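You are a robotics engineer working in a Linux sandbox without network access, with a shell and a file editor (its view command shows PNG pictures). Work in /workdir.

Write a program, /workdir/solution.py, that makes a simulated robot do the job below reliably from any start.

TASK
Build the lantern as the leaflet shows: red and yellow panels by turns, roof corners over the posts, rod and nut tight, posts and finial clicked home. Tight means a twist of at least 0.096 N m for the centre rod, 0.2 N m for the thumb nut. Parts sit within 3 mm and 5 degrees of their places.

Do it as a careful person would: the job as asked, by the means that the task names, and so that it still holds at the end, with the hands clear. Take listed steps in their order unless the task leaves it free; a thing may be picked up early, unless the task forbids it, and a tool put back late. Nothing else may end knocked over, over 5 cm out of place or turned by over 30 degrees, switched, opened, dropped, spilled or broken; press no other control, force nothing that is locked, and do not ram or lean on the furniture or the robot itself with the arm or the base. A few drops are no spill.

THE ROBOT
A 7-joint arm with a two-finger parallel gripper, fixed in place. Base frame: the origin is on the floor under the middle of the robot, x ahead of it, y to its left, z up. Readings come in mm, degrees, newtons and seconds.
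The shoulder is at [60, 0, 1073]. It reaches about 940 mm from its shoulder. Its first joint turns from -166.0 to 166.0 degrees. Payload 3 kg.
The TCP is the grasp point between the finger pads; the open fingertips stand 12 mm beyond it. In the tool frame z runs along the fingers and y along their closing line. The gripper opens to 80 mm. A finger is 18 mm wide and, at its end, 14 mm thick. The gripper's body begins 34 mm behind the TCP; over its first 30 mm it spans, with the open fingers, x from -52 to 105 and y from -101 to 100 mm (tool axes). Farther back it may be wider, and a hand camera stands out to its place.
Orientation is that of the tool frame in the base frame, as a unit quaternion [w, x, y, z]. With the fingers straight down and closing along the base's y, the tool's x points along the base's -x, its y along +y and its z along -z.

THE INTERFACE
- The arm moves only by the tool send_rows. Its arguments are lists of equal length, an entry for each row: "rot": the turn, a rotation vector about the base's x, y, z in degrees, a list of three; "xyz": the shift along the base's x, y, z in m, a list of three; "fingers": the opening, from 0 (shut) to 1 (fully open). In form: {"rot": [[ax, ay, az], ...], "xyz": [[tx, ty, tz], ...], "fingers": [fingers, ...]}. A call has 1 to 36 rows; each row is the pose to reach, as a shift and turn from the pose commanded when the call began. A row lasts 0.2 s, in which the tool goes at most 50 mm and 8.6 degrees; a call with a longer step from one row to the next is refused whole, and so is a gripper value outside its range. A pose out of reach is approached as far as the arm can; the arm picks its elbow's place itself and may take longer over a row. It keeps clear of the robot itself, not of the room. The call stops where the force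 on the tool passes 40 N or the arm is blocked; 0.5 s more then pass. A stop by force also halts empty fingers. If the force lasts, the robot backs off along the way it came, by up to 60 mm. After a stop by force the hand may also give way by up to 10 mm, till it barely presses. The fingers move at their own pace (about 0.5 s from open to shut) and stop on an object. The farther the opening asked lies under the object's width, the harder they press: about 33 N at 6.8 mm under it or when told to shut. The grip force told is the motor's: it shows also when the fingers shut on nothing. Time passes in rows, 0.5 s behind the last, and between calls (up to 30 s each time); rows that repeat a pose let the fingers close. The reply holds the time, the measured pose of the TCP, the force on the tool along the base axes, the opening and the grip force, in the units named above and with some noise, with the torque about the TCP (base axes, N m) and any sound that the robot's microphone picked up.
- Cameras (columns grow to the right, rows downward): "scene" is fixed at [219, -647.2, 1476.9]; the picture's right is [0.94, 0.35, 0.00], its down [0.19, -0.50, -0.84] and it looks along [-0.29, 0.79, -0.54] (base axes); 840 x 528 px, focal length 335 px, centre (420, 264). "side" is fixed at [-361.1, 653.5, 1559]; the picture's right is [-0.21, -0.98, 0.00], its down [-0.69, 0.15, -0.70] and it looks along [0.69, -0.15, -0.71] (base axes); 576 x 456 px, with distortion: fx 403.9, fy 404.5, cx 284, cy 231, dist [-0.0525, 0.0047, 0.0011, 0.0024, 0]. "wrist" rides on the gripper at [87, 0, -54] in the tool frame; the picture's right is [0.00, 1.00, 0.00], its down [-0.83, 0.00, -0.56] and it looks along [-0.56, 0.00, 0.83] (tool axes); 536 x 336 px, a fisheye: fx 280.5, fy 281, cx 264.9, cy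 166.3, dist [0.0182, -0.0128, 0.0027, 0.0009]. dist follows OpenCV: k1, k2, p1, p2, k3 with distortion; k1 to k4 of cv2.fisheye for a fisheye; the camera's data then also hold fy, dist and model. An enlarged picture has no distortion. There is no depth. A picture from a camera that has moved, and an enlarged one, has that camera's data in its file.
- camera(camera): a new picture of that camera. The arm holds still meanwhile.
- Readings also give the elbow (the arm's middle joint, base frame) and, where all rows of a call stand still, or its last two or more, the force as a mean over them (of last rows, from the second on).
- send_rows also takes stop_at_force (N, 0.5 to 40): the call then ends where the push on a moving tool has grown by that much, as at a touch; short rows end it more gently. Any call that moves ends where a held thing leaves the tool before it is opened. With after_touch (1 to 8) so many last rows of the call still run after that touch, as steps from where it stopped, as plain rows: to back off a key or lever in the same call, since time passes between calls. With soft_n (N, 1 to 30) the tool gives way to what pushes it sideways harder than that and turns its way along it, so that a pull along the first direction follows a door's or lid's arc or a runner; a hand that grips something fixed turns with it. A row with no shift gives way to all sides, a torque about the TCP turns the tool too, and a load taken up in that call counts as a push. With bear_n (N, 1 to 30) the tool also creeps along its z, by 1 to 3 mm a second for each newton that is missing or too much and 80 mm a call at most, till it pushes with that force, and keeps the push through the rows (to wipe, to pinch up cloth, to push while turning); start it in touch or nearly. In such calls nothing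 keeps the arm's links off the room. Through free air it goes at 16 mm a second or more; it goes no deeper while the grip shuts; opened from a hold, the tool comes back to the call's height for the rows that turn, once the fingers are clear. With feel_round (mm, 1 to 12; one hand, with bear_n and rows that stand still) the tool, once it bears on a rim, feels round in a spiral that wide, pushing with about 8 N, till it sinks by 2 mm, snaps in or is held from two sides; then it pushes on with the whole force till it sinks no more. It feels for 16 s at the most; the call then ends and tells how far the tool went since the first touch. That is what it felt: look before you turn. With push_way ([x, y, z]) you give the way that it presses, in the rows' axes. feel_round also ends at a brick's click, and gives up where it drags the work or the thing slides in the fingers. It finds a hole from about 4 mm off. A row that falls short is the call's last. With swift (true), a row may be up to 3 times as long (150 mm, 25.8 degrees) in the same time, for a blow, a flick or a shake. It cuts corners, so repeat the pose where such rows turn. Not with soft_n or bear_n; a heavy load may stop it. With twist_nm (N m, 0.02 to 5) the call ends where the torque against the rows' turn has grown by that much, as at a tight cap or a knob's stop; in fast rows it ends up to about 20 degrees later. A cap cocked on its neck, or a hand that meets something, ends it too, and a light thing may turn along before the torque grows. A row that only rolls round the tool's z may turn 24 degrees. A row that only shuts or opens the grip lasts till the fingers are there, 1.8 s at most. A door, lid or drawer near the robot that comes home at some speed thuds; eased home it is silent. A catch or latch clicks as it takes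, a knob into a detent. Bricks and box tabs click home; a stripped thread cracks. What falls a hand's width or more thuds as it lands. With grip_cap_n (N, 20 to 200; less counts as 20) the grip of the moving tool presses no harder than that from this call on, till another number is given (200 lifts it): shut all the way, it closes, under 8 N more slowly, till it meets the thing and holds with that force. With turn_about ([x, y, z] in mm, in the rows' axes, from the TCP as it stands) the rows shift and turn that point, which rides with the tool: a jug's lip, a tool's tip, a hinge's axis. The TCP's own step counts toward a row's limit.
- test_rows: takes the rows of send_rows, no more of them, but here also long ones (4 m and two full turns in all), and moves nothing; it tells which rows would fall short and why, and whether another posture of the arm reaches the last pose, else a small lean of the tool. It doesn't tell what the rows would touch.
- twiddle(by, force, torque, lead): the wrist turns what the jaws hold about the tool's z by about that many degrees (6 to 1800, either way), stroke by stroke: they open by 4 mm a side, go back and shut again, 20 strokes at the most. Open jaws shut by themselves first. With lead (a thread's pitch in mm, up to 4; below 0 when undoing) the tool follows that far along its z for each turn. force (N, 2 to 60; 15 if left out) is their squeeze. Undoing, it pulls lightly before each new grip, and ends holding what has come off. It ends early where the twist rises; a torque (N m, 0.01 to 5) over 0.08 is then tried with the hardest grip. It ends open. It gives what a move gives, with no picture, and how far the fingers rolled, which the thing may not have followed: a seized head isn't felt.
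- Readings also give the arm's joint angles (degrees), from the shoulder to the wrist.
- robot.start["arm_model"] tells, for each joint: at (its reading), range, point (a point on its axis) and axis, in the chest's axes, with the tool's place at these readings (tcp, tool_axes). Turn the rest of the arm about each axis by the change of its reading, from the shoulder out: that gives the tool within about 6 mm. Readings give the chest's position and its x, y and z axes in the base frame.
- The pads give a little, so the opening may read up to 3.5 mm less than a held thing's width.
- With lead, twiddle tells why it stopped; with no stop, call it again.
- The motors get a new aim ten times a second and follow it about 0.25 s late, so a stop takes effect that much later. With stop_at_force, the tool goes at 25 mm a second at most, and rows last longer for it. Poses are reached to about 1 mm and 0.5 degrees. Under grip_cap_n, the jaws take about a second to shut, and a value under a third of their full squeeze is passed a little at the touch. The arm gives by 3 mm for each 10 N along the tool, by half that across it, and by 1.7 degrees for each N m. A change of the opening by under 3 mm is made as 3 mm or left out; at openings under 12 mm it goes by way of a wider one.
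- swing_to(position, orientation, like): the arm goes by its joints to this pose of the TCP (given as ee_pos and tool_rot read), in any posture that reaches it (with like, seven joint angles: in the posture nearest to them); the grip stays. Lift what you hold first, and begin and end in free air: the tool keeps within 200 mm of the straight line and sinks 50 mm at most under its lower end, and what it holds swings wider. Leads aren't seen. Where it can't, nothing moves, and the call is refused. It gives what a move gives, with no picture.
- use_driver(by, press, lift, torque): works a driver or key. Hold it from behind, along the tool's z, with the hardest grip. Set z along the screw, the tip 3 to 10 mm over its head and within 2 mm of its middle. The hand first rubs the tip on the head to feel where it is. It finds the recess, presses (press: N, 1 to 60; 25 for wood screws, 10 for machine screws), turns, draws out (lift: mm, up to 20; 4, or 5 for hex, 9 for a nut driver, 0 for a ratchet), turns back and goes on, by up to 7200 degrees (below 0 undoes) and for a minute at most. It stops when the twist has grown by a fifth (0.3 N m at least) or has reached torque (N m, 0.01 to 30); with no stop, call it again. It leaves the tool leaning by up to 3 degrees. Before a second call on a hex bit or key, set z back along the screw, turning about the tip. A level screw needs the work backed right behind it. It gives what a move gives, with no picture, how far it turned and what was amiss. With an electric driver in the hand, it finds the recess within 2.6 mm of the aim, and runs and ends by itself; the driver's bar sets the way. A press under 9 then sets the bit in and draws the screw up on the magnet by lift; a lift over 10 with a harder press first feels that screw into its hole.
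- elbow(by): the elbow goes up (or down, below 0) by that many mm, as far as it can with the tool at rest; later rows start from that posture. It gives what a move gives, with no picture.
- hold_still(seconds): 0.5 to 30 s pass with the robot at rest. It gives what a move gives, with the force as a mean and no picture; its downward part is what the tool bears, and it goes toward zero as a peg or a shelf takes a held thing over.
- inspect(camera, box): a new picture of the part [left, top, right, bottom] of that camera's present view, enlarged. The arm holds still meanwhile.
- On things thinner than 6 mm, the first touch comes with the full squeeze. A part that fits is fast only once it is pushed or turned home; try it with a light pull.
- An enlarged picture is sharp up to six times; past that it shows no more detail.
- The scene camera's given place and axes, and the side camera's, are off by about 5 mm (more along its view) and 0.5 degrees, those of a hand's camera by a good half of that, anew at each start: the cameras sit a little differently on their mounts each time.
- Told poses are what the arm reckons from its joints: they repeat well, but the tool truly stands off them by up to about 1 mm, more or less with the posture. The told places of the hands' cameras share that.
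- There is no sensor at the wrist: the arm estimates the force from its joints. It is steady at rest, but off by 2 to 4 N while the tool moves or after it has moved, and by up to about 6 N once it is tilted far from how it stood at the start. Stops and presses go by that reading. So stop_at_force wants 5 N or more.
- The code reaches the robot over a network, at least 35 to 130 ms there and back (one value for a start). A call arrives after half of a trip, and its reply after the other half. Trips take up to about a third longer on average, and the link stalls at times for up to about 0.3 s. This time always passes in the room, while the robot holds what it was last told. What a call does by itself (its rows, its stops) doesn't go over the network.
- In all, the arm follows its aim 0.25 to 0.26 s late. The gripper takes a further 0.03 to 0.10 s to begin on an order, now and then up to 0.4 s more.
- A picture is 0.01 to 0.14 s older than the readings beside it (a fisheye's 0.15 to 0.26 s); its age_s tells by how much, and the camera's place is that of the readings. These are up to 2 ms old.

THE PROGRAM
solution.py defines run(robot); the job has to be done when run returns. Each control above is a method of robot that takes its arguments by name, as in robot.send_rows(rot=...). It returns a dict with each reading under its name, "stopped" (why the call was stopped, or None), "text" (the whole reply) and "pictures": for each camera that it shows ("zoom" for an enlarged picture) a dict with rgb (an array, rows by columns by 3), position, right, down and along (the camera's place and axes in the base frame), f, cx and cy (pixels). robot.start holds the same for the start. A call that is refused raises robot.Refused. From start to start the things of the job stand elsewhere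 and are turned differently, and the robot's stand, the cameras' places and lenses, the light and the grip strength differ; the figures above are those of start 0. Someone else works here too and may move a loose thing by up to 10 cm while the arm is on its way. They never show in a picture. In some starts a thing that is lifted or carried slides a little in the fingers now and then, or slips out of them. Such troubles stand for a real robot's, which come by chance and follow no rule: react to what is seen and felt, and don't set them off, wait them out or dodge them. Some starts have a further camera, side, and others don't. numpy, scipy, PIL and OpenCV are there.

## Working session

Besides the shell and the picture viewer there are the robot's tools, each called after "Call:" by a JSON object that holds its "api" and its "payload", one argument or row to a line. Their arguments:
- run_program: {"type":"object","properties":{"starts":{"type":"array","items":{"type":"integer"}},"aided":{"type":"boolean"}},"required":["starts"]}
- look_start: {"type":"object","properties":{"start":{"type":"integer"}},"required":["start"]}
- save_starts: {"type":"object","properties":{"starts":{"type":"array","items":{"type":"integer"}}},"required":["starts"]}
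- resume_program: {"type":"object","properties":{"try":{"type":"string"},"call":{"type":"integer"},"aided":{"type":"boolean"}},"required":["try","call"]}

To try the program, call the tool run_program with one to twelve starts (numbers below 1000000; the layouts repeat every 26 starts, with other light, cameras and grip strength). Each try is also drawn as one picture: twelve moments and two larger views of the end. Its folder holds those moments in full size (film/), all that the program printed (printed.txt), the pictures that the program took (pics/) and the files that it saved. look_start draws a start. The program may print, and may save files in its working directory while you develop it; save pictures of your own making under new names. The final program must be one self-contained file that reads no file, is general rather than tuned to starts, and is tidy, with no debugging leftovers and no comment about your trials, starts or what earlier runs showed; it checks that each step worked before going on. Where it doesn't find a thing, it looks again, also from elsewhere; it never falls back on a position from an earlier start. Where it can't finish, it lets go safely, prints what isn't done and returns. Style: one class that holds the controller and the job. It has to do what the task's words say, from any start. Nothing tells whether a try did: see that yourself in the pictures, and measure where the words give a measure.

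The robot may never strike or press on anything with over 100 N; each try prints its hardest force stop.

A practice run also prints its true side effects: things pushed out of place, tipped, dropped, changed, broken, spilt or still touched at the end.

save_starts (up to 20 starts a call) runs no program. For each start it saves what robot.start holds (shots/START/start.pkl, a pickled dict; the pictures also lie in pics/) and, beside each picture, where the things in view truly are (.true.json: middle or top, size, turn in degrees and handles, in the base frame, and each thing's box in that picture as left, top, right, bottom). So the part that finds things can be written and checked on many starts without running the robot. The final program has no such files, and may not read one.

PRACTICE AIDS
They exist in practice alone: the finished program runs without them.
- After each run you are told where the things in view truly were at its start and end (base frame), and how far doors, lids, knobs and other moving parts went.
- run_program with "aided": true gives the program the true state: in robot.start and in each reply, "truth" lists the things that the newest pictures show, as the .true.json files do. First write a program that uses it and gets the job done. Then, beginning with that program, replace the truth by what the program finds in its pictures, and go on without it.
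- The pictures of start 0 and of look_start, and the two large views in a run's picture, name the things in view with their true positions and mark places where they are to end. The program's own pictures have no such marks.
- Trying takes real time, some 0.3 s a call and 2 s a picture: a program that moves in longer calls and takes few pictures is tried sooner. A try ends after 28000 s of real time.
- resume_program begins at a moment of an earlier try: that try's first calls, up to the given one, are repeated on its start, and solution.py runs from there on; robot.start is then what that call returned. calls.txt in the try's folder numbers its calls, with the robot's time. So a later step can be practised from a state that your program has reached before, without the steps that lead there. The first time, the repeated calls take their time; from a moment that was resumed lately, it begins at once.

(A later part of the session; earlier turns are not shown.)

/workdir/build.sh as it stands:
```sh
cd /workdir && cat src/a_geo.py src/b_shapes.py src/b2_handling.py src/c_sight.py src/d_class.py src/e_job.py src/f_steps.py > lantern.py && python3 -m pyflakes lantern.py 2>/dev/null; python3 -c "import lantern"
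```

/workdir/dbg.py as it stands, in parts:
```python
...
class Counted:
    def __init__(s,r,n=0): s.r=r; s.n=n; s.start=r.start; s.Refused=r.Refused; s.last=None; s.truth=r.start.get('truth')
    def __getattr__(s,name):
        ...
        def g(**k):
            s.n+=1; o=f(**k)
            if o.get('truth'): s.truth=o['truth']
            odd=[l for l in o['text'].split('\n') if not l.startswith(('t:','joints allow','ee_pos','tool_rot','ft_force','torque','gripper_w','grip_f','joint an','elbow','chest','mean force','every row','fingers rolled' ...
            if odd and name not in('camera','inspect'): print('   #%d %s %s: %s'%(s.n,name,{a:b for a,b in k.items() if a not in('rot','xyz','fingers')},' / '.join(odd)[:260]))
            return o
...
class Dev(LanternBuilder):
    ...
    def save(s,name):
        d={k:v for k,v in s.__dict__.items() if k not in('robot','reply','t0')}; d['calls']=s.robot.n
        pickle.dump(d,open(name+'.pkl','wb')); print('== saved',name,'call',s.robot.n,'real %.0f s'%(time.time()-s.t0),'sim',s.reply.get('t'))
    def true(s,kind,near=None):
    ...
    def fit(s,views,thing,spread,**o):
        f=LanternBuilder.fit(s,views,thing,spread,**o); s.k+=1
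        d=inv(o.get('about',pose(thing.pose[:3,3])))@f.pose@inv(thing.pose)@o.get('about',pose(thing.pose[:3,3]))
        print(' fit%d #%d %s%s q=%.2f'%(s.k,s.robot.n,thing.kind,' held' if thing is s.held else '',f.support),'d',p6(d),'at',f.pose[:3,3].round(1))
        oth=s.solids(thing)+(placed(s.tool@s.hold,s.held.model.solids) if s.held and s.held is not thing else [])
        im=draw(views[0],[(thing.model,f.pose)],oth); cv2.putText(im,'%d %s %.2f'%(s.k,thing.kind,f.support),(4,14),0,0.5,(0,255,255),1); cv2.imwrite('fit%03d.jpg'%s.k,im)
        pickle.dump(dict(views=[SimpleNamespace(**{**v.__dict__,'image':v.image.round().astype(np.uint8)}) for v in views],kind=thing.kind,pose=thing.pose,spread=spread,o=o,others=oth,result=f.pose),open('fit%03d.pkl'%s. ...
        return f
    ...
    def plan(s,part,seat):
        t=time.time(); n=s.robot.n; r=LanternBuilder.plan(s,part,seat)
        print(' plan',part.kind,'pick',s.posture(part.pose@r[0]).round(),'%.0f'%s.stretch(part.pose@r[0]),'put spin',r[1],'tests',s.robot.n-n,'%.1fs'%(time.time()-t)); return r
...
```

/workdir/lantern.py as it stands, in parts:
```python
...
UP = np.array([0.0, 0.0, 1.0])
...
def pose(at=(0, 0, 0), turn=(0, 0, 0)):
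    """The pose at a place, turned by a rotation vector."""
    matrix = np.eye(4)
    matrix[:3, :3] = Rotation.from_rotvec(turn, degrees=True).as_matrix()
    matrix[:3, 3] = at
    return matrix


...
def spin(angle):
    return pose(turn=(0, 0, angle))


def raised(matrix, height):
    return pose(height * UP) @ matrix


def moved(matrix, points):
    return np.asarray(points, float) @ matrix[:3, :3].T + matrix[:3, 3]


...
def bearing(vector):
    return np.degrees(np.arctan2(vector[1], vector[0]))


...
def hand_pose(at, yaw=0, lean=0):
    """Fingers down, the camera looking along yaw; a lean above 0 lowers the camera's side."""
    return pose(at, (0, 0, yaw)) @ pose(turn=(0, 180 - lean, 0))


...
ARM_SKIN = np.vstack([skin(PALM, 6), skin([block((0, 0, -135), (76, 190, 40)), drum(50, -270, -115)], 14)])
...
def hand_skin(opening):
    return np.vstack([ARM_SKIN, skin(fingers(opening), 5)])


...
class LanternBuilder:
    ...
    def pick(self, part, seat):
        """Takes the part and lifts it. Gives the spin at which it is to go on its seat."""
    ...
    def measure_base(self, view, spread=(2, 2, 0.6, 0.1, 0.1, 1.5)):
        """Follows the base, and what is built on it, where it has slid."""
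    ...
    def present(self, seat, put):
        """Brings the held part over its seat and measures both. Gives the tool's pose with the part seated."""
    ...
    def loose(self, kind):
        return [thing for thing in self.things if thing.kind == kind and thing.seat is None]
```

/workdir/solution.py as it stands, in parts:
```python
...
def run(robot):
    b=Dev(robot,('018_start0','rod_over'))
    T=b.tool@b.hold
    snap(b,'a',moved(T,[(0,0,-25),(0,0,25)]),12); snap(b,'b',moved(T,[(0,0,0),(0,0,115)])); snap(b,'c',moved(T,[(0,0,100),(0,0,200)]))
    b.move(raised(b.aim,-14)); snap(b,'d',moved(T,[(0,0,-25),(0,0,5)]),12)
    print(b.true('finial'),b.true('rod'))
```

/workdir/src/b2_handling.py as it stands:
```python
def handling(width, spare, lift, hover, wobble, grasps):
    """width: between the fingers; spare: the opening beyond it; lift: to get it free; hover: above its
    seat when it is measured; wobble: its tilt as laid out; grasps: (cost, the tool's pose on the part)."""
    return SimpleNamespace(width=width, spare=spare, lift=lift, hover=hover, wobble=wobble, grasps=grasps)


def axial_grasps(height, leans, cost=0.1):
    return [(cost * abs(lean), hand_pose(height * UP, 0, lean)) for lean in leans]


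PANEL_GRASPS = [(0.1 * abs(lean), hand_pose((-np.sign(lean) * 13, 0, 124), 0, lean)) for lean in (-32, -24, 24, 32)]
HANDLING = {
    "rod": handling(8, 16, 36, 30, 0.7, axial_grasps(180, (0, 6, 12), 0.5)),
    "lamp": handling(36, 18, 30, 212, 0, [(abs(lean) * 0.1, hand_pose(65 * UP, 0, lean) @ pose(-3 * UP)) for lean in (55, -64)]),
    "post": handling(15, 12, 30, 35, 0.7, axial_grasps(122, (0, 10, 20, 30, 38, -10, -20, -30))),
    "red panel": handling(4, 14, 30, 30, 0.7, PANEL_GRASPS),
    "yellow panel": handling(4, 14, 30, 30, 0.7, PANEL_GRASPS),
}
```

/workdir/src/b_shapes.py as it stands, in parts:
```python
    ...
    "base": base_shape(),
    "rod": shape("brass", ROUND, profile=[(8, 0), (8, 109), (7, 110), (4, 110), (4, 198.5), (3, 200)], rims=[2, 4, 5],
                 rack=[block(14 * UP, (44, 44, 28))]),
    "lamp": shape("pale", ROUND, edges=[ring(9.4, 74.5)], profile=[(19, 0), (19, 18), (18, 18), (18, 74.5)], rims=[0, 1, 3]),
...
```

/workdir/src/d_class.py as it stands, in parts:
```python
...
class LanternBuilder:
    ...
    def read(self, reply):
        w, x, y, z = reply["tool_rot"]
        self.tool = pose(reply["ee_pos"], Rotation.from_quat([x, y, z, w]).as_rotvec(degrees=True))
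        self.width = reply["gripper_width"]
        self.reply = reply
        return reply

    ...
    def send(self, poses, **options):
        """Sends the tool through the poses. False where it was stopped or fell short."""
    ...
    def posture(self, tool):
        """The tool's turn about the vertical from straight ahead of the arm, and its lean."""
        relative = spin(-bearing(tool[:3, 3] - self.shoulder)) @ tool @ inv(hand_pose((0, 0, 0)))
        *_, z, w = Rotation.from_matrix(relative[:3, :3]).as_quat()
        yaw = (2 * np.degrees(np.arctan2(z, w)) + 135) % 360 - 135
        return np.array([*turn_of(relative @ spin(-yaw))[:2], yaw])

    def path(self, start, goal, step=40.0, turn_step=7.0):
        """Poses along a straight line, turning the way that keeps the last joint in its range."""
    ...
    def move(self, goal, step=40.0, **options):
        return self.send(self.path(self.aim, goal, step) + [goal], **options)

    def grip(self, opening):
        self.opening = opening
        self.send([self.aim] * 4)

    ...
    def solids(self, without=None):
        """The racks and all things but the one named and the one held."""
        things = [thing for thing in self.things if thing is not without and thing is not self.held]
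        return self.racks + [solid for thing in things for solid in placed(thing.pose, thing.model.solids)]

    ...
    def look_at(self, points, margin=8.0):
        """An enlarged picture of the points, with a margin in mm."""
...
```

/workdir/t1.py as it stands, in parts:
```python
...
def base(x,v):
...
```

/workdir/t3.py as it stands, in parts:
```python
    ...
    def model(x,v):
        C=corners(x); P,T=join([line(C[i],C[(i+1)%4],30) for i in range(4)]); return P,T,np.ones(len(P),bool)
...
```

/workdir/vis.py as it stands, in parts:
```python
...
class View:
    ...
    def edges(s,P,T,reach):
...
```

```bash
cd /workdir; cat src/d_class.py
```

```text
# ---------------------------------------------------------------- the robot and the job

FULL_STRETCH = 715.0


class LanternBuilder:
    """Drives the arm and builds the lantern. A step that goes wrong raises RuntimeError."""

    def __init__(self, robot):
        self.robot = robot
        self.shoulder = np.add(robot.start["chest position"], robot.start["arm_model"]["point"][1])
        self.wide_lens = robot.start["pictures"]["wrist"]
        self.mount = np.eye(4)
        self.cast = np.zeros(2)
        self.table = None
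        self.base = None
        self.things = []
        self.racks = []
        self.held = None
        self.hold = None
        self.read(robot.start)
        self.aim = self.tool
        self.opening = 80.0

    # ------------------------------------------------------------ moving

    def read(self, reply):
        w, x, y, z = reply["tool_rot"]
        self.tool = pose(reply["ee_pos"], Rotation.from_quat([x, y, z, w]).as_rotvec(degrees=True))
        self.width = reply["gripper_width"]
        self.reply = reply
        return reply

    def rows(self, poses):
        return dict(rot=[turn_of(goal @ inv(self.aim)).tolist() for goal in poses],
                    xyz=[((goal - self.aim)[:3, 3] / 1000).tolist() for goal in poses],
                    fingers=[float(np.clip(self.opening / 80, 0, 1))] * len(poses))

    def send(self, poses, **options):
        """Sends the tool through the poses. False where it was stopped or fell short."""
        for first in range(0, len(poses), 21):
            chunk = poses[first:first + 21]
            reply = self.read(self.robot.send_rows(**self.rows(chunk), **options))
            if reply["stopped"] or "short" in reply["text"]:
                self.aim = self.tool
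                return False
            self.aim = self.tool if "bear_n" in options else chunk[-1]
        return True

    def posture(self, tool):
        """The tool's turn about the vertical from straight ahead of the arm, and its lean."""
        relative = spin(-bearing(tool[:3, 3] - self.shoulder)) @ tool @ inv(hand_pose((0, 0, 0)))
        *_, z, w = Rotation.from_matrix(relative[:3, :3]).as_quat()
        yaw = (2 * np.degrees(np.arctan2(z, w)) + 135) % 360 - 135
        return np.array([*turn_of(relative @ spin(-yaw))[:2], yaw])

    def path(self, start, goal, step=40.0, turn_step=7.0):
        """Poses along a straight line, turning the way that keeps the last joint in its range."""
        first, last = self.posture(start), self.posture(goal)
        ends = start[:3, 3], goal[:3, 3]
        sweep = abs(bearing(ends[1] - self.shoulder) - bearing(ends[0] - self.shoulder))
        count = int(max(norm(ends[1] - ends[0]) / step, (norm(last - first) + sweep) / turn_step)) + 1
        poses = []
        for share in np.arange(1, count + 1) / count:
            at, (*lean, yaw) = ends[0] + share * (ends[1] - ends[0]), first + share * (last - first)
            poses.append(pose(at, (0, 0, bearing(at - self.shoulder))) @ pose(turn=(*lean, 0)) @ hand_pose((0, 0, 0), yaw))
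        return poses

    def move(self, goal, step=40.0, **options):
        return self.send(self.path(self.aim, goal, step) + [goal], **options)

    def grip(self, opening):
        self.opening = opening
        self.send([self.aim] * 4)

    def stretch(self, tool):
        """How far the wrist is from the shoulder."""
        arm = (tool[:3, 3] - self.shoulder) @ tool[:3, :3]
        return np.hypot(arm[2] - 207, norm(arm[:2]) - 88)

    def in_reach(self, tool):
        """The pose, drawn toward the robot as far as the arm needs."""
        while self.stretch(tool) > FULL_STRETCH and norm(tool[:2, 3] - self.shoulder[:2]) > 400:
            tool = pose(-3 * heading(bearing(tool[:3, 3] - self.shoulder))) @ tool
        return tool

    def can_pass(self, waypoints):
        """Whether the arm's joints can follow the waypoints from where it is."""
        poses = [step for start, goal in zip([self.aim, *waypoints], waypoints)
                 for step in self.path(start, goal, 400, 60)]
        return "would fall short" not in self.robot.test_rows(**self.rows(poses[:36]))

    # ------------------------------------------------------------ keeping clear

    def solids(self, without=None):
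        """The racks and all things but the one named and the one held."""
        things = [thing for thing in self.things if thing is not without and thing is not self.held]
        return self.racks + [solid for thing in things for solid in placed(thing.pose, thing.model.solids)]

    @staticmethod
    def clearance(points, solids, ground):
        """How far the points keep from the solids and from the ground, up to 30 mm."""
        low, high = points.min(0) - 30, points.max(0) + 30
        least = min(30.0, low[2] + 30 - ground)
        for solid in solids:
            middle, extent = solid[0][:3, 3], np.abs(solid[0][:3, :3]) @ solid[1]
            if (middle + extent > low).all() and (middle - extent < high).all():
                near = points[(np.abs(points - middle) < extent + 30).all(1)]
                least = min(least, distances(near, [solid]).min(initial=30))
        return least

    def route(self, goal):
        """Waypoints to the goal through free air: straight, or else over the things, as low as may be."""
        load = hand_skin(max(self.opening, self.width))
        if self.held:
            load = np.vstack([load, moved(self.hold, self.held.model.skin)])
        solids, ground = self.solids(), self.table + TRAY_HEIGHT

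        def room(tool):
            return self.clearance(moved(tool, load), solids, ground)

        def clear(start, end, margin):
            return all(room(tool) >= margin for tool in self.path(start, end, 12))

        start = self.aim
        if clear(start, goal, 18):
            return [goal]
        for height in np.arange(max(start[2, 3], goal[2, 3]), self.table + 520, 20):
            up, over = (self.in_reach(raised(end, height - end[2, 3])) for end in (start, goal))
            if (min(room(up), room(over)) >= 18 and clear(up, over, 18)
                    and clear(start, up, min(8, room(start) - 1)) and clear(over, goal, min(8, room(goal) - 1))):
                return [up, over, goal]
        raise RuntimeError("there is no clear way")

    def travel(self, goal):
        waypoints = self.route(goal) if self.table else [goal]
        poses = [step for start, end in zip([self.aim, *waypoints], waypoints) for step in [*self.path(start, end), end]]
        if not self.send(poses + [goal]):
            raise RuntimeError("the arm did not get through")
        if norm((self.tool - goal)[:3, 3]) > 1.5 or norm(turn_of(self.tool @ inv(goal))) > 1:
            self.aim = self.tool
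            self.move(goal)

    def stances(self, part, where, grasp, rise, opening):
        """The usable tool poses for a grasp of the part at a pose, as (cost, spin), best first."""
        solids, options = self.solids(part), []
        ground = min(moved(where, part.model.skin)[:, 2].min(), self.table + TRAY_HEIGHT)
        for angle in part.model.spins:
            tool = where @ spin(angle) @ grasp
            lean_side, lean_out, yaw = self.posture(tool)
            stretch = max(self.stretch(tool), self.stretch(raised(tool, rise)))
            if stretch > FULL_STRETCH or not -105 < yaw < 195 or np.hypot(lean_side, lean_out) > 68:
                continue
            room = self.clearance(moved(tool, hand_skin(opening)), solids, -np.inf)
            arm_room = self.clearance(moved(tool, ARM_SKIN), [], ground)
            if room > 1.5 and arm_room > 8 and moved(tool, skin(fingers(opening), 30))[:, 2].min() > ground:
                cost = 40 / min(room, 15) + 40 / arm_room + 3 * ramp(stretch, 685, FULL_STRETCH) + abs(yaw - 20) / 100
                options.append((cost, angle))
        return sorted(options)

    # ------------------------------------------------------------ looking

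    def view_of(self, picture):
        axes = Rotation.from_matrix(np.stack([picture["right"], picture["down"], picture["along"]], 1))
        self.tool[:3, :3] = axes.as_matrix() @ LENS[:3, :3].T
        return SimpleNamespace(
            tool=self.tool, camera=self.tool @ LENS @ self.mount, cast=self.cast,
            image=cv2.GaussianBlur(picture["rgb"].astype(np.float32), (0, 0), 0.8),
            focal=np.array([picture["f"], picture.get("fy", picture["f"])]),
            centre=np.array([picture["cx"], picture["cy"]]) - 0.5,
            fisheye=picture["dist"] if picture.get("model") == "fisheye" else None,
            hand=placed(self.tool, fingers(self.width) + PALM[:1]))

    def look(self):
        return self.view_of(self.robot.camera(camera="wrist")["pictures"]["wrist"])

    def look_at(self, points, margin=8.0):
        """An enlarged picture of the points, with a margin in mm."""
        wide = self.view_of({**self.wide_lens, **dict(zip(("right", "down", "along"), (self.tool @ LENS)[:3, :3].T))})
        size = np.array(wide.image.shape[1::-1])
        pixels = np.clip(project(wide, points), 0, size)
        pad = margin * wide.focal[0] / norm(points.mean(0) - wide.camera[:3, 3])
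        span = np.minimum(max(np.ptp(pixels, axis=0).max() + 2 * pad, 60), size).astype(int)
        corner = np.clip((pixels.min(0) + pixels.max(0) - span) / 2, 0, size - span).astype(int)
        reply = self.robot.inspect(camera="wrist", box=[*corner.tolist(), *(corner + span).tolist()])
        return self.view_of(reply["pictures"]["zoom"])

    def viewpoint(self, target, yaw, lean, distance):
        """The pose from which the camera has the target in the middle; yaw is from straight ahead."""
        tool = hand_pose(target, bearing(target - self.shoulder) + yaw, lean)
        return self.in_reach(tool @ pose(-moved(LENS, (0, -0.07 * distance, distance))))

    def fit(self, views, thing, spread, **options):
        """The thing's pose in the views, and the share of its outline that they show."""
        others = self.solids(thing)
        if self.held and self.held is not thing:
            others += placed(self.tool @ self.hold, self.held.model.solids)
        return fit_outline(views, thing.model, thing.pose, spread, others=others, **options)

    def search(self, kind, views, rests, places, spread=(5, 5, 1, 0, 0, 4), without=None):
        """The best match for a kind of thing in the views, resting in one of the ways at one of the places."""
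        model = SHAPES[kind]
        alike = [thing for thing in self.things if thing is not without and thing.kind != "leaflet"
                 and thing.model.colour in model.colour]
        maps = likeness(views, model.colour, [s for thing in alike for s in placed(thing.pose, thing.model.solids)])
        best = SimpleNamespace(kind=kind, model=model, pose=None, seat=None, score=0.0)
        for start in colour_places(maps, model, rests, places, 6):
            others = self.solids(without) + placed(start, model.rack)
            found = fit_outline(views, model, start, spread, others=others)
            inside, around = (colour_share(maps, moved(found.pose, p)) for p in (model.inside, model.around))
            if found.support * (inside - 0.5 * around) > best.score:
                best.pose, best.score = found.pose, found.support * (inside - 0.5 * around)
        return best

    def overview(self, azimuth, radius=400.0, lean=5.0):
        height = self.table + 430 if self.table else self.shoulder[2] + 100
        self.travel(hand_pose(self.shoulder * (1, 1, 0) + radius * heading(azimuth) + height * UP, azimuth, lean))
        return self.look()

    def floor_plan(self, step):
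        """A grid of all places that the arm could get at."""
        grid = np.stack(np.meshgrid(*[np.arange(-950, 950, step)] * 2, [0.0]), -1).reshape(-1, 3)
        return grid[(norm(grid, axis=1) > 330) & (norm(grid, axis=1) < 950)] + self.shoulder * (1, 1, 0)

    def table_places(self, views, without=None):
        """The places that the views show on the table top and that no known thing covers."""
        places = self.floor_plan(4)
        places = places[norm(places[:, :2] - self.base.pose[:2, 3], axis=1) < 640]
        circle = 40 * heading(np.arange(0, 360, 45)) + self.table * UP
        places = places[colour_share(likeness(views, "warm"), places[:, None] + circle) > 0.35]
        things = [s for thing in self.things if thing is not without for s in placed(thing.pose, thing.model.solids)]
        return places[distances(places + (self.table + 12) * UP, things) > 0]

    def find_base(self):
        """Sweeps round from where the hand is till the base shows."""
        here = np.clip(np.round(bearing(self.tool[:3, 3] - self.shoulder) / 30) * 30, 0, 60)
        rests = [pose(height * UP, (0, 0, angle)) for angle in range(0, 60, 12)
                 for height in self.shoulder[2] - np.arange(220, 450, 16)]
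        views = [self.overview(here)]
        for azimuth in sorted({30, 60, 0, 90, -30, -60} - {here}, key=lambda a: abs(a - (here + 35) / 2)):
            views.append(self.overview(azimuth))
            base = self.search("base", views, rests, self.floor_plan(10), (8, 8, 8, 0, 0, 5))
            if base.score > 0.45:
                self.base, self.table = base, base.pose[2, 3]
                self.things.append(base)
                return
        raise RuntimeError("the base was not found")

    def calibrate(self):
        """Looks at the base from all sides to learn how the camera sits on the hand."""
        views, top = [], moved(self.base.pose, BASE_HEIGHT * UP)
        for yaw, lean in ((-90, 0), (0, -25), (0, 0), (0, 20), (90, 0), (180, 0)):
            self.travel(self.viewpoint(top, yaw, lean, 250 + 2 * max(lean, 0)))
            views.append(self.look_at(moved(self.base.pose, self.base.model.edges[:, :3])))
        for spread, slack in (((5, 5, 5, 0, 0, 2), (2.5, 2.5, 2.5, 0.4, 0.4, 0.4)), ((2, 2, 2, 0, 0, 1), (1, 1, 1, 0.3, 0.3, 0.3))):
            found = self.fit(views, self.base, spread, mount_spread=slack)
            self.base.pose, self.mount = found.pose, self.mount @ found.mount
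            for view in views:
                view.camera = view.camera @ found.mount
        if found.support < 0.6:
            raise RuntimeError("the base could not be measured")
        self.table = self.base.pose[2, 3]

    def survey(self):
        """Finds all parts, and the leaflet's stand, which the hand has to keep clear of."""
        ahead, distance = bearing(self.base.pose[:3, 3] - self.shoulder), apart(self.base.pose, pose(self.shoulder))
        views = [self.overview(ahead + side, distance - 180 + abs(side)) for side in (33, 0, -27)]
        wood = sample(tint(views[1].image), project(views[1], moved(self.base.pose, self.base.model.inside * 0.5 + 20 * UP))[None])
        self.cast += np.clip(np.median(wood[0], 0) - (0.45, 0.24), -0.12, 0.12)
        for kind, least in (("leaflet", 0.45), ("roof", 0.45), ("frame", 0.45), ("post row", 0.4), ("panel row", 0.35),
                            ("rod", 0.4), ("lamp", 0.45), ("nut", 0.5), ("finial", 0.5)):
            spread = (15, 15, 2, 0, 0, 4) if kind == "leaflet" else (5, 5, 1, 0, 0, 2 if "row" in kind else 6)
            for azimuth in (None, 15, -15, 48, -42):
                if azimuth:
                    views.append(self.overview(ahead + azimuth, distance - 100, -5))
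                thing = self.search(kind, views, self.rests(kind, ahead), self.table_places(views), spread)
                if thing.score > least:
                    self.racks += placed(thing.pose, thing.model.rack)
                    self.things += self.unracked(thing, views) if "row" in kind else [thing]
                    break

    def rests(self, kind, ahead):
        """The ways in which a kind of thing is laid out."""
        tray = (self.table + TRAY_HEIGHT) * UP
        if kind == "leaflet":
            return [pose((self.table + 2) * UP, (0, 0, ahead + a)) @ pose(turn=(0, -60, 0)) for a in range(-40, 41, 8)]
        if kind == "finial":
            return [pose(tray)] + [pose(tray + 9 * UP, (0, 0, a)) @ pose(turn=(0, 83, 0)) for a in range(0, 360, 30)]
        angles = ahead + np.arange(-30, 31, 3) if "row" in kind else range(0, 60, 6) if kind in ("roof", "frame") else [0]
        return [pose(tray + (6.5 if kind == "frame" else 0) * UP, (0, 0, angle)) for angle in angles]

    def unracked(self, row, views):
        """The six parts of a row."""
        parts = []
        for place in ROW:
            kind, where = "post", row.pose @ pose(place)
            if row.kind == "panel row":
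                top = moved(where, [(x, 0, z) for x in range(-20, 21, 8) for z in (120, 125, 130)])
                kind = max(("red", "yellow"), key=lambda colour: colour_share(likeness(views, colour), top)) + " panel"
            parts.append(SimpleNamespace(kind=kind, model=SHAPES[kind], pose=where, seat=None))
        return parts
```

View /workdir/start0/pics/000_scene.png

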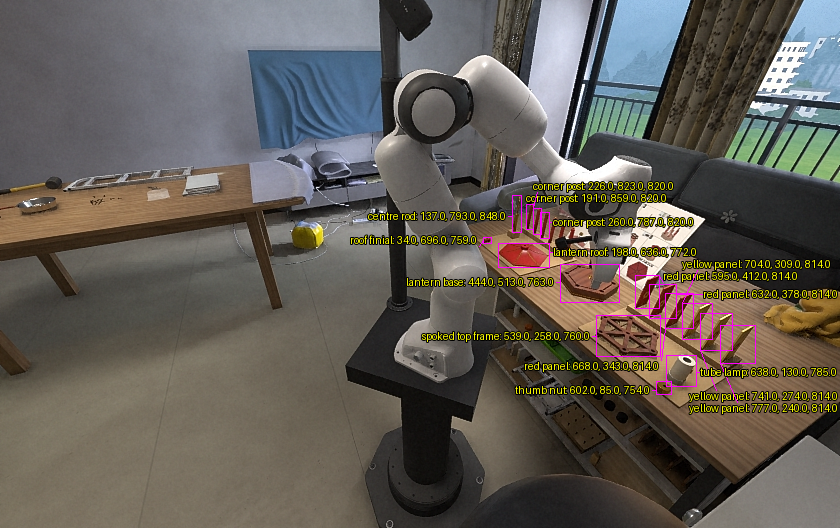

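```bash
cd /workdir; ls runs; ls runs/018_start0 v | head -120; cat runs/018_start0/printed.txt | head -60
```

```text
003_start0
004_start0
005_start20
006_start0
007_start0
008_start0
009_start0
010_start0
011_start0
012_start0
013_start0
014_start0
015_start0
015_start1
015_start11
015_start13
015_start19
015_start2
015_start20
015_start23
015_start3
015_start6
015_start7
015_start9
016_start0
017_start0
018_start0
019_start0
runs/018_start0:
calls.txt
film
film.png
fit001.jpg
fit001.pkl
fit002.jpg
fit002.pkl
fit003.jpg
fit003.pkl
fit004.jpg
fit004.pkl
fit005.jpg
fit005.pkl
pics
printed.txt
rod_over.pkl
solution.py
surveyed.pkl

v:
a.png
b.png
sc0.png
sc18.png
sc9.png
 search base 0.78 [439.5 511.3 735.6 | 0.0 0.0 -3.5]
 fit1 #16 base q=1.00 d [4.1 1.6 4.5 | 0.0 0.0 -0.2] at [443.7 512.9 740.2]
 fit2 #16 base q=1.00 d [0.0 -0.0 0.0 | 0.0 0.0 -0.0] at [443.7 512.9 740.2]
[-1.4 4.4 -2.5 | -0.0 -0.1 0.4] 740.1659232654355
 search leaflet 0.87 [492.7 706.3 746.0 | 20.3 -57.6 35.2]
 search roof 0.76 [197.0 634.7 747.6 | 0.0 0.0 13.9]
 search frame 0.73 [539.1 257.8 754.2 | 0.0 0.0 16.7]
 search post row 0.69 [276.4 767.2 747.6 | 0.0 0.0 43.9]
 search panel row 0.62 [685.3 325.3 747.4 | 0.0 0.0 46.5]
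 search rod 0.65 [135.8 790.8 748.3 | 0.0 0.0 0.0]
 search lamp 0.77 [638.1 130.0 747.9 | 0.0 0.0 0.0]
 search nut 0.90 [602.3 83.7 747.8 | 0.0 0.0 0.0]
 search finial 0.82 [22.1 682.7 757.1 | -33.3 78.1 37.6]
[-0.01 -0.  ] ['base', 'leaflet', 'roof', 'frame', 'post', 'post', 'post', 'post', 'post', 'post', 'yellow panel', 'yellow panel', 'yellow panel', 'red panel', 'red panel', 'red panel', 'rod', 'lamp', 'nut', 'finial']
== saved surveyed call 23 real 81 s sim 45.2
 plan rod pick [ 0.  0. 20.] 709 put spin 75 tests 1 16.2s
 fit3 #26 rod q=0.76 d [0.7 2.6 -0.1 | 0.1 0.1 0.0] at [136.4 793.4 748.3]
 fit4 #33 base q=0.98 d [-0.0 -0.1 0.0 | -0.0 0.0 0.0] at [443.6 512.8 740.2]
 fit5 #33 rod held q=0.84 d [-0.6 0.5 0.1 | 0.0 -0.5 -0.0] at [440.4 512.6 803.8]
== saved rod_over call 33 real 119 s sim 88.5
```

```bash
cd /workdir; ls runs/019_start0 runs/018_start0/pics; cat mont.py; python3 mont.py v/a.png 3 0.8 runs/018_start0/fit003.jpg runs/018_start0/fit004.jpg runs/018_start0/fit005.jpg runs/019_start0/a.jpg runs/019_start0/b.jpg runs/019_start0/d.jpg
```

```text
runs/018_start0/pics:
000_scene.json
000_scene.png
000_side.json
000_side.png
000_wrist.json
000_wrist.png
002_wrist.json
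002_wrist.png
004_wrist.json
004_wrist.png
007_zoom.json
007_zoom.png
009_zoom.json
009_zoom.png
012_zoom.json
012_zoom.png
014_zoom.json
014_zoom.png
017_zoom.json
017_zoom.png
019_zoom.json
019_zoom.png
023_wrist.json
023_wrist.png
026_wrist.json
026_wrist.png
028_wrist.json
028_wrist.png
032_zoom.json
032_zoom.png
041_zoom.json
041_zoom.png

runs/019_start0:
a.jpg
a.view
b.jpg
b.view
c.jpg
c.view
calls.txt
d.jpg
d.view
film
film.png
pics
printed.txt
solution.py
import sys,cv2,numpy as np
def mont(files,out,cols=3,scale=1.0,label=True):
    ims=[]
    for f in files:
        i=cv2.imread(f) if isinstance(f,str) else f
        if scale!=1: i=cv2.resize(i,None,fx=scale,fy=scale,interpolation=cv2.INTER_CUBIC if scale>1 else cv2.INTER_AREA)
        i=np.ascontiguousarray(i)
        if label and isinstance(f,str): cv2.putText(i,f.split('/')[-1],(4,14),0,0.45,(0,255,0),1)
        ims.append(i)
    H=max(i.shape[0] for i in ims);W=max(i.shape[1] for i in ims)
    cols=min(cols,len(ims))
    rows=-(-len(ims)//cols)
    M=np.zeros((rows*H,cols*W,3),np.uint8)
    for k,i in enumerate(ims): M[k//cols*H:k//cols*H+i.shape[0],k%cols*W:k%cols*W+i.shape[1]]=i
    cv2.imwrite(out,M)
if __name__=='__main__':
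    mont(sys.argv[4:],sys.argv[1],int(sys.argv[2]),float(sys.argv[3]))
```

View /workdir/v/a.png

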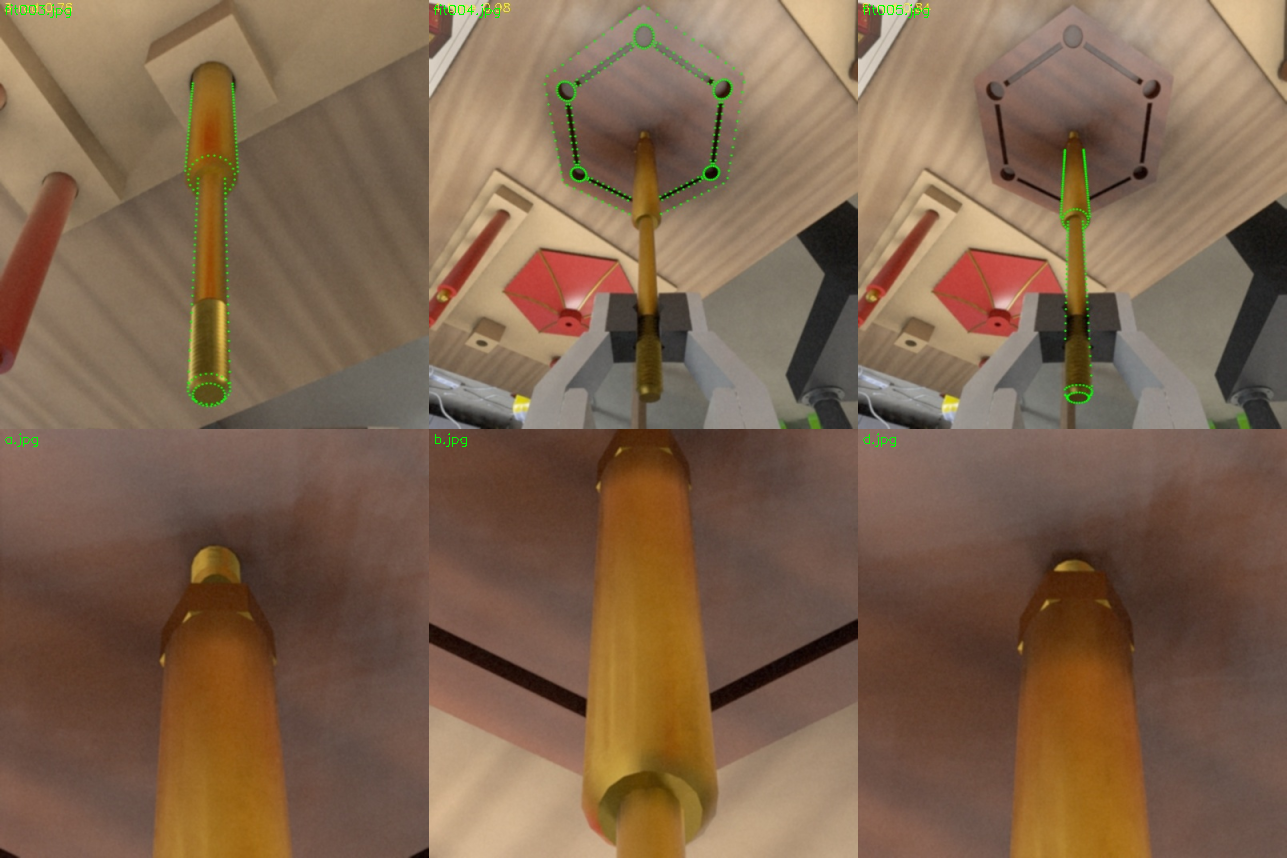

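```bash
cd /workdir; cat > t7.py <<'E'
import sys,time,cProfile,pstats; sys.path.insert(0,'/workdir')
from dbg import *
class R:
    start={}; Refused=Exception
    def test_rows(s,**k): return {'text':''}
b=Dev(R(),('018_start0','surveyed')); b.reply={}
print(len(b.solids()),len(ARM_SKIN),len(hand_skin(20)))
rod=b.loose('rod')[0]
cProfile.run("b.plan(rod,pose(34*UP))",'/tmp/p')
pstats.Stats('/tmp/p').sort_stats('cumtime').print_stats(14)
E
python3 t7.py | cut -c1-150 | head -40; python3 -c "
import numpy,scipy,cv2,sys; print(numpy.__version__,scipy.__version__,cv2.__version__,sys.version)"
```

```text
73 3682 4262
   #24 test_rows {}: 
 plan rod pick [ 0.  0. 20.] 709 put spin 75 tests 1 0.3s
Fri Jan  1 03:11:44 2027    /tmp/p

         176646 function calls (176643 primitive calls) in 0.348 seconds

   Ordered by: cumulative time
   List reduced from 178 to 14 due to restriction <14>

   ncalls  tottime  percall  cumtime  percall filename:lineno(function)
        1    0.000    0.000    0.348    0.348 {built-in method builtins.exec}
        1    0.000    0.000    0.348    0.348 <string>:1(<module>)
        1    0.000    0.000    0.348    0.348 /workdir/dbg.py:48(plan)
        1    0.000    0.000    0.347    0.347 /workdir/lantern.py:776(plan)
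        6    0.003    0.001    0.343    0.057 /workdir/lantern.py:615(stances)
      208    0.050    0.000    0.158    0.001 /workdir/lantern.py:571(clearance)
      208    0.015    0.000    0.099    0.000 /workdir/lantern.py:108(skin)
    11595    0.099    0.000    0.099    0.000 {method 'reduce' of 'numpy.ufunc' objects}
      104    0.000    0.000    0.060    0.001 /workdir/lantern.py:161(hand_skin)
      155    0.008    0.000    0.047    0.000 /workdir/lantern.py:521(posture)
     1331    0.001    0.000    0.038    0.000 {method 'max' of 'numpy.ndarray' objects}
     8094    0.004    0.000    0.035    0.000 {method 'all' of 'numpy.ndarray' objects}


2.3.5 1.16.1 4.12.0 3.13.15 (main, Aug  5 2026, 12:25:43) [GCC 15.3.0]
```

```bash
cd /workdir; python3 - <<'E'
import re
s=open('src/b_shapes.py').read()
s=s.replace('''profile=[(8, 0), (8, 109), (7, 110), (4, 110), (4, 198.5), (3, 200)], rims=[2, 4, 5],
                 rack''','''profile=[(8, 0), (8, 106.5), (5.2, 112.5), (3.8, 112.5), (3.9, 198), (3, 200)],
                 rims=[0, 2, 5], rack''')
open('src/b_shapes.py','w').write(s)
s=open('dbg.py').read()
s=s.replace("s.n+=1; o=f(**k)","s.n+=1; t=time.time(); o=f(**k); s.spent[name]=s.spent.get(name,0)+time.time()-t")
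s=s.replace("s.last=None;","s.last=None; s.spent={};")
s=s.replace("'sim',s.reply.get('t'))","'sim',s.reply.get('t'),{k:round(v) for k,v in s.robot.spent.items()})")
s+='''def st(b,tag='',ref=None):
    r=b.reply; d=(b.tool-b.aim)[:3,3]
    print('  .',tag,'#%d'%b.robot.n,'z %.1f'%b.tool[2,3],('rel %s'%((b.tool-ref)[:3,3].round(1)) if ref is not None else ''),'lag',d.round(1),'F',np.round(r['ft_force'],1),'T',np.round(r['torque'],2),'w %.1f'%b.width,'g',r['grip_force'],r['stopped'] or '')
'''
open('dbg.py','w').write(s)
E
bash build.sh
cat > solution.py <<'E'
import sys; sys.path.insert(0,'/workdir')
from dbg import *
def run(robot):
    b=Dev(robot,('018_start0','surveyed'))
    rod=b.loose('rod')[0]; seat=pose(34*UP)
    b.pick(rod,seat)
    # spin for which the hand stands at yaw 185
    home=b.base.pose@seat@inv(b.hold); put=185-b.posture(home)[2]
    home=b.present(seat,put); print(b.posture(home)); b.save('rod_over')
    b.move(raised(home,14)); st(b,'above',home)
    b.move(raised(home,9),1); st(b,'touch',home)
    axis=pose(b.base.pose[:3,3])
    for k in range(4):
        start=b.aim
        b.send([axis@spin(-a)@inv(axis)@start for a in np.arange(8,73,8)],bear_n=7,push_way=[0,0,-1]); st(b,'stroke',home)
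    print(b.posture(b.tool))
    b.grip(24); b.held=None; rod.pose=b.base.pose@raised(seat,6)
    top=b.base.pose@seat@pose(180*UP)
    b.move(raised(hand_pose(top[:3,3],bearing(top[:3,3]-b.shoulder)+45),7))
    def measure():
        v=b.look_at(np.vstack([moved(b.base.pose,b.base.model.edges[:,:3]),moved(rod.pose,rod.model.skin)]),0)
        b.measure_base(v,(2,2,0.5,0.1,0.1,15)); f=b.fit([v],rod,(0.5,0.5,3,0.2,0.2,0)); rod.pose=f.pose
    measure(); b.save('started')
    for k in range(3):
        r=b.read(b.robot.twiddle(by=1800,force=33,torque=0.07,lead=1.25)); b.aim=b.tool; b.opening=b.width; st(b,'tw',home); print({k:v for k,v in r.items() if k not in('text','pictures')} if k==0 else '')
        rod.pose=b.base.pose@raised(seat,b.tool[2,3]-top[2,3]-1); b.grip(24); measure()
        if rod.pose[2,3]<774.8: break
    b.save('seated')
E
```

```text
(no output)
```

Call:
{"api": "resume_program", "payload": {
  "try": "018_start0",
  "call": 23
}}

```text
start 0: the program ran to its end; ended at 96 s after 29 calls; force stops 0; side effects: none; picture: runs/020_start0/film.png
truly, at the start (base frame, mm): lantern base middle [444.0, 513.0, 763.0], turned -124.0 degrees; red panel middle [595.0, 412.0, 814.0], turned -133.0 degrees; yellow panel middle [704.0, 309.0, 814.0], turned -133.0 degrees; red panel middle [632.0, 378.0, 814.0], turned -133.0 degrees; yellow panel middle [741.0, 274.0, 814.0], turned -133.0 degrees; red panel middle [668.0, 343.0, 814.0], turned -133.0 degrees; yellow panel middle [777.0, 240.0, 814.0], turned -133.0 degrees; tube lamp middle [638.0, 130.0, 785.0], turned 79.0 degrees; spoked top frame middle [539.0, 258.0, 760.0], turned -43.0 degrees; lantern roof middle [198.0, 636.0, 772.0], turned -46.0 degrees; centre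 rod middle [137.0, 793.0, 848.0], turned 44.0 degrees; thumb nut middle [602.0, 85.0, 754.0], turned 56.0 degrees; roof finial middle [34.0, 696.0, 759.0], turned -135.0 degrees; corner post middle [191.0, 859.0, 820.0], turned 44.0 degrees; corner post middle [226.0, 823.0, 820.0], turned 44.0 degrees; corner post middle [260.0, 787.0, 820.0], turned 44.0 degrees
truly, at the end (base frame, mm): lantern base middle [444.0, 513.0, 763.0], turned -124.0 degrees; red panel middle [595.0, 412.0, 814.0], turned -133.0 degrees; yellow panel middle [704.0, 309.0, 814.0], turned -133.0 degrees; red panel middle [632.0, 378.0, 814.0], turned -133.0 degrees; yellow panel middle [741.0, 274.0, 814.0], turned -133.0 degrees; red panel middle [668.0, 343.0, 814.0], turned -133.0 degrees; yellow panel middle [777.0, 240.0, 814.0], turned -133.0 degrees; tube lamp middle [638.0, 130.0, 785.0], turned 79.0 degrees; spoked top frame middle [539.0, 258.0, 760.0], turned -43.0 degrees; lantern roof middle [198.0, 636.0, 772.0], turned -46.0 degrees; centre rod middle [585.0, 581.0, 748.0], turned 50.0 degrees; thumb nut middle [602.0, 85.0, 754.0], turned 56.0 degrees; roof finial middle [33.0, 698.0, 759.0], turned 173.0 degrees; corner post middle [191.0, 859.0, 820.0], turned 44.0 degrees; corner post middle [226.0, 823.0, 820.0], turned 44.0 degrees; corner post middle [260.0, 787.0, 820.0], turned 44.0 degrees
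g 33.3 
  . stroke #37 z 966.4 rel [-1.  -1.4 12.1] lag [0. 0. 0.] F [-3.8  0.6  6.4] T [-0.14 -0.21  0.18] w 7.6 g 33.3 
  . stroke #38 z 966.3 rel [ 0.  -1.3 12. ] lag [0. 0. 0.] F [-2.9  1.1  7.4] T [ 0.06 -0.48  0.07] w 7.6 g 33.3 
  . stroke #39 z 966.3 rel [ 0.5 -2.6 12. ] lag [0. 0. 0.] F [-1.2  0.5  6.8] T [-0.35 -0.51  0.22] w 7.6 g 32.5 
[   1.25   -0.9  -102.5 ]
 fit6 #43 base q=1.00 d [0.1 0.2 -0.0 | -0.0 0.0 -0.1] at [443.5 513.  740.1]
 fit7 #43 rod q=0.23 d [-0.1 0.1 0.2 | -0.0 -0.1 0.0] at [443.3 512.9 780.3]
== saved started call 43 real 54 s sim 84.3 {'test_rows': 0, 'send_rows': 49, 'inspect': 3}
   #44 twiddle {'by': 1800, 'force': 33, 'torque': 0.07, 'lead': 1.25}: stopped: the jaws are shut, and hold nothing
  . tw #44 z 957.6 rel [-2.1 -1.7  3.3] lag [0. 0. 0.] F [-1.5 -0.2  1.2] T [-0.17 -0.25  0.3 ] w 0.0 g 26.0 the jaws are shut, and hold nothing
{'stopped': 'the jaws are shut, and hold nothing', 't': 86.6, 'ee_pos': [442.1, 512.5, 957.6], 'tool_rot': [-0.001, 0.754, -0.657, 0.005], 'ft_force': [-1.5, -0.2, 1.2], 'mean force': [-1.39, -0.2, 1.13], 'torque': [-0.17, -0.25, 0.3], 'gripper_width': 0.0, 'grip_force': 26.0, 'joint angles': [11.6, 31.3, 47.6, 104.1, -28.0, 56.9, -27.0], 'elbow': [255.0, 101.9, 1314.0], 'chest position': [-0.0, -0.0, 1073.0], 'chest axes': [[1.0, 0.0, 0.0], [0.0, 1.0, 0.0], [0.0, 0.0, 1.0]], 'fingers rolled': 0.0, 'strokes': 0}
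 fit8 #46 base q=0.99 d [0.1 0.0 -0.0 | -0.0 0.0 0.1] at [443.6 513.  740.1]
 fit9 #46 rod q=0.25 d [0.6 0.1 -0.3 | -0.0 0.2 -0.0] at [444.1 513.2 776.2]
   #47 twiddle {'by': 1800, 'force': 33, 'torque': 0.07, 'lead': 1.25}: stopped: the jaws are shut, and hold nothing
  . tw #47 z 957.6 rel [-2.1 -1.7  3.3] lag [0. 0. 0.] F [-1.4 -0.2  1.2] T [-0.17 -0.25  0.3 ] w 0.0 g 25.6 the jaws are shut, and hold nothing

 fit10 #49 base q=1.00 d [-0.0 0.0 0.0 | 0.0 0.0 -0.0] at [443.6 513.1 740.1]
 fit11 #49 rod q=0.19 d [-0.1 0.1 2.4 | -0.0 0.0 -0.0] at [443.6 513.1 778.9]
   #50 twiddle {'by': 1800, 'force': 33, 'torque': 0.07, 'lead': 1.25}: stopped: the jaws are shut, and hold nothing
  . tw #50 z 957.6 rel [-2.1 -1.7  3.3] lag [0. 0. 0.] F [-1.4 -0.3  1. ] T [-0.16 -0.25  0.3 ] w 0.0 g 25.9 the jaws are shut, and hold nothing

 fit12 #52 base q=0.99 d [0.0 -0.0 -0.0 | -0.0 0.0 0.0] at [443.6 513.1 740.1]
 fit13 #52 rod q=0.22 d [0.5 0.1 -0.1 | -0.0 0.2 0.0] at [444.1 513.1 776.4]
== saved seated call 52 real 66 s sim 95.7 {'test_rows': 0, 'send_rows': 53, 'inspect': 6, 'twiddle': 5}
```

```bash
cd /workdir; head -14 runs/020_start0/printed.txt; python3 mont.py v/a.png 3 0.8 runs/020_start0/fit00{3,4,5,6}.jpg; ls runs/020_start0/film
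```

```text
 plan rod pick [ 0.  0. 20.] 709 put spin 75 tests 1 0.7s
 fit3 #26 rod q=0.91 d [1.1 2.6 -0.0 | -0.0 0.1 0.0] at [136.9 793.4 748.3]
 fit4 #33 base q=1.00 d [-0.3 -0.0 -0.0 | -0.0 0.0 0.0] at [443.4 512.8 740.2]
 fit5 #33 rod held q=0.82 d [-1.1 -0.2 0.1 | -0.0 -1.9 0.0] at [439.1 506.5 804.2]
[  0.08  -1.84 184.94]
== saved rod_over call 33 real 23 s sim 64.2 {'test_rows': 0, 'send_rows': 20, 'inspect': 2}
  . above #34 z 968.2 rel [ 0.1 -0.6 13.9] lag [ 0.1 -0.6 -0.1] F [-2.6 -0.2  0.2] T [-0.07 -0.26  0.31] w 7.6 g 32.9 
  . touch #35 z 966.7 rel [ 0.1 -0.1 12.4] lag [ 0.1 -0.1  3.4] F [-3.1  0.2  7.8] T [-0.33 -0.28  0.18] w 7.6 g 33.1 
  . stroke #36 z 966.5 rel [ 0.2 -1.5 12.2] lag [0. 0. 0.] F [-3.4  0.2  6.1] T [-0.32 -0.49  0.26] w 7.6 g 33.3 
  . stroke #37 z 966.4 rel [-1.  -1.4 12.1] lag [0. 0. 0.] F [-3.8  0.6  6.4] T [-0.14 -0.21  0.18] w 7.6 g 33.3 
  . stroke #38 z 966.3 rel [ 0.  -1.3 12. ] lag [0. 0. 0.] F [-2.9  1.1  7.4] T [ 0.06 -0.48  0.07] w 7.6 g 33.3 
  . stroke #39 z 966.3 rel [ 0.5 -2.6 12. ] lag [0. 0. 0.] F [-1.2  0.5  6.8] T [-0.35 -0.51  0.22] w 7.6 g 32.5 
[   1.25   -0.9  -102.5 ]
 fit6 #43 base q=1.00 d [0.1 0.2 -0.0 | -0.0 0.0 -0.1] at [443.5 513.  740.1]
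00_0s.png
01_17s.png
02_29s.png
03_38s.png
04_43s.png
05_50s.png
06_64s.png
07_70s.png
08_77s.png
09_83s.png
10_96s.png
11_96s.png
```

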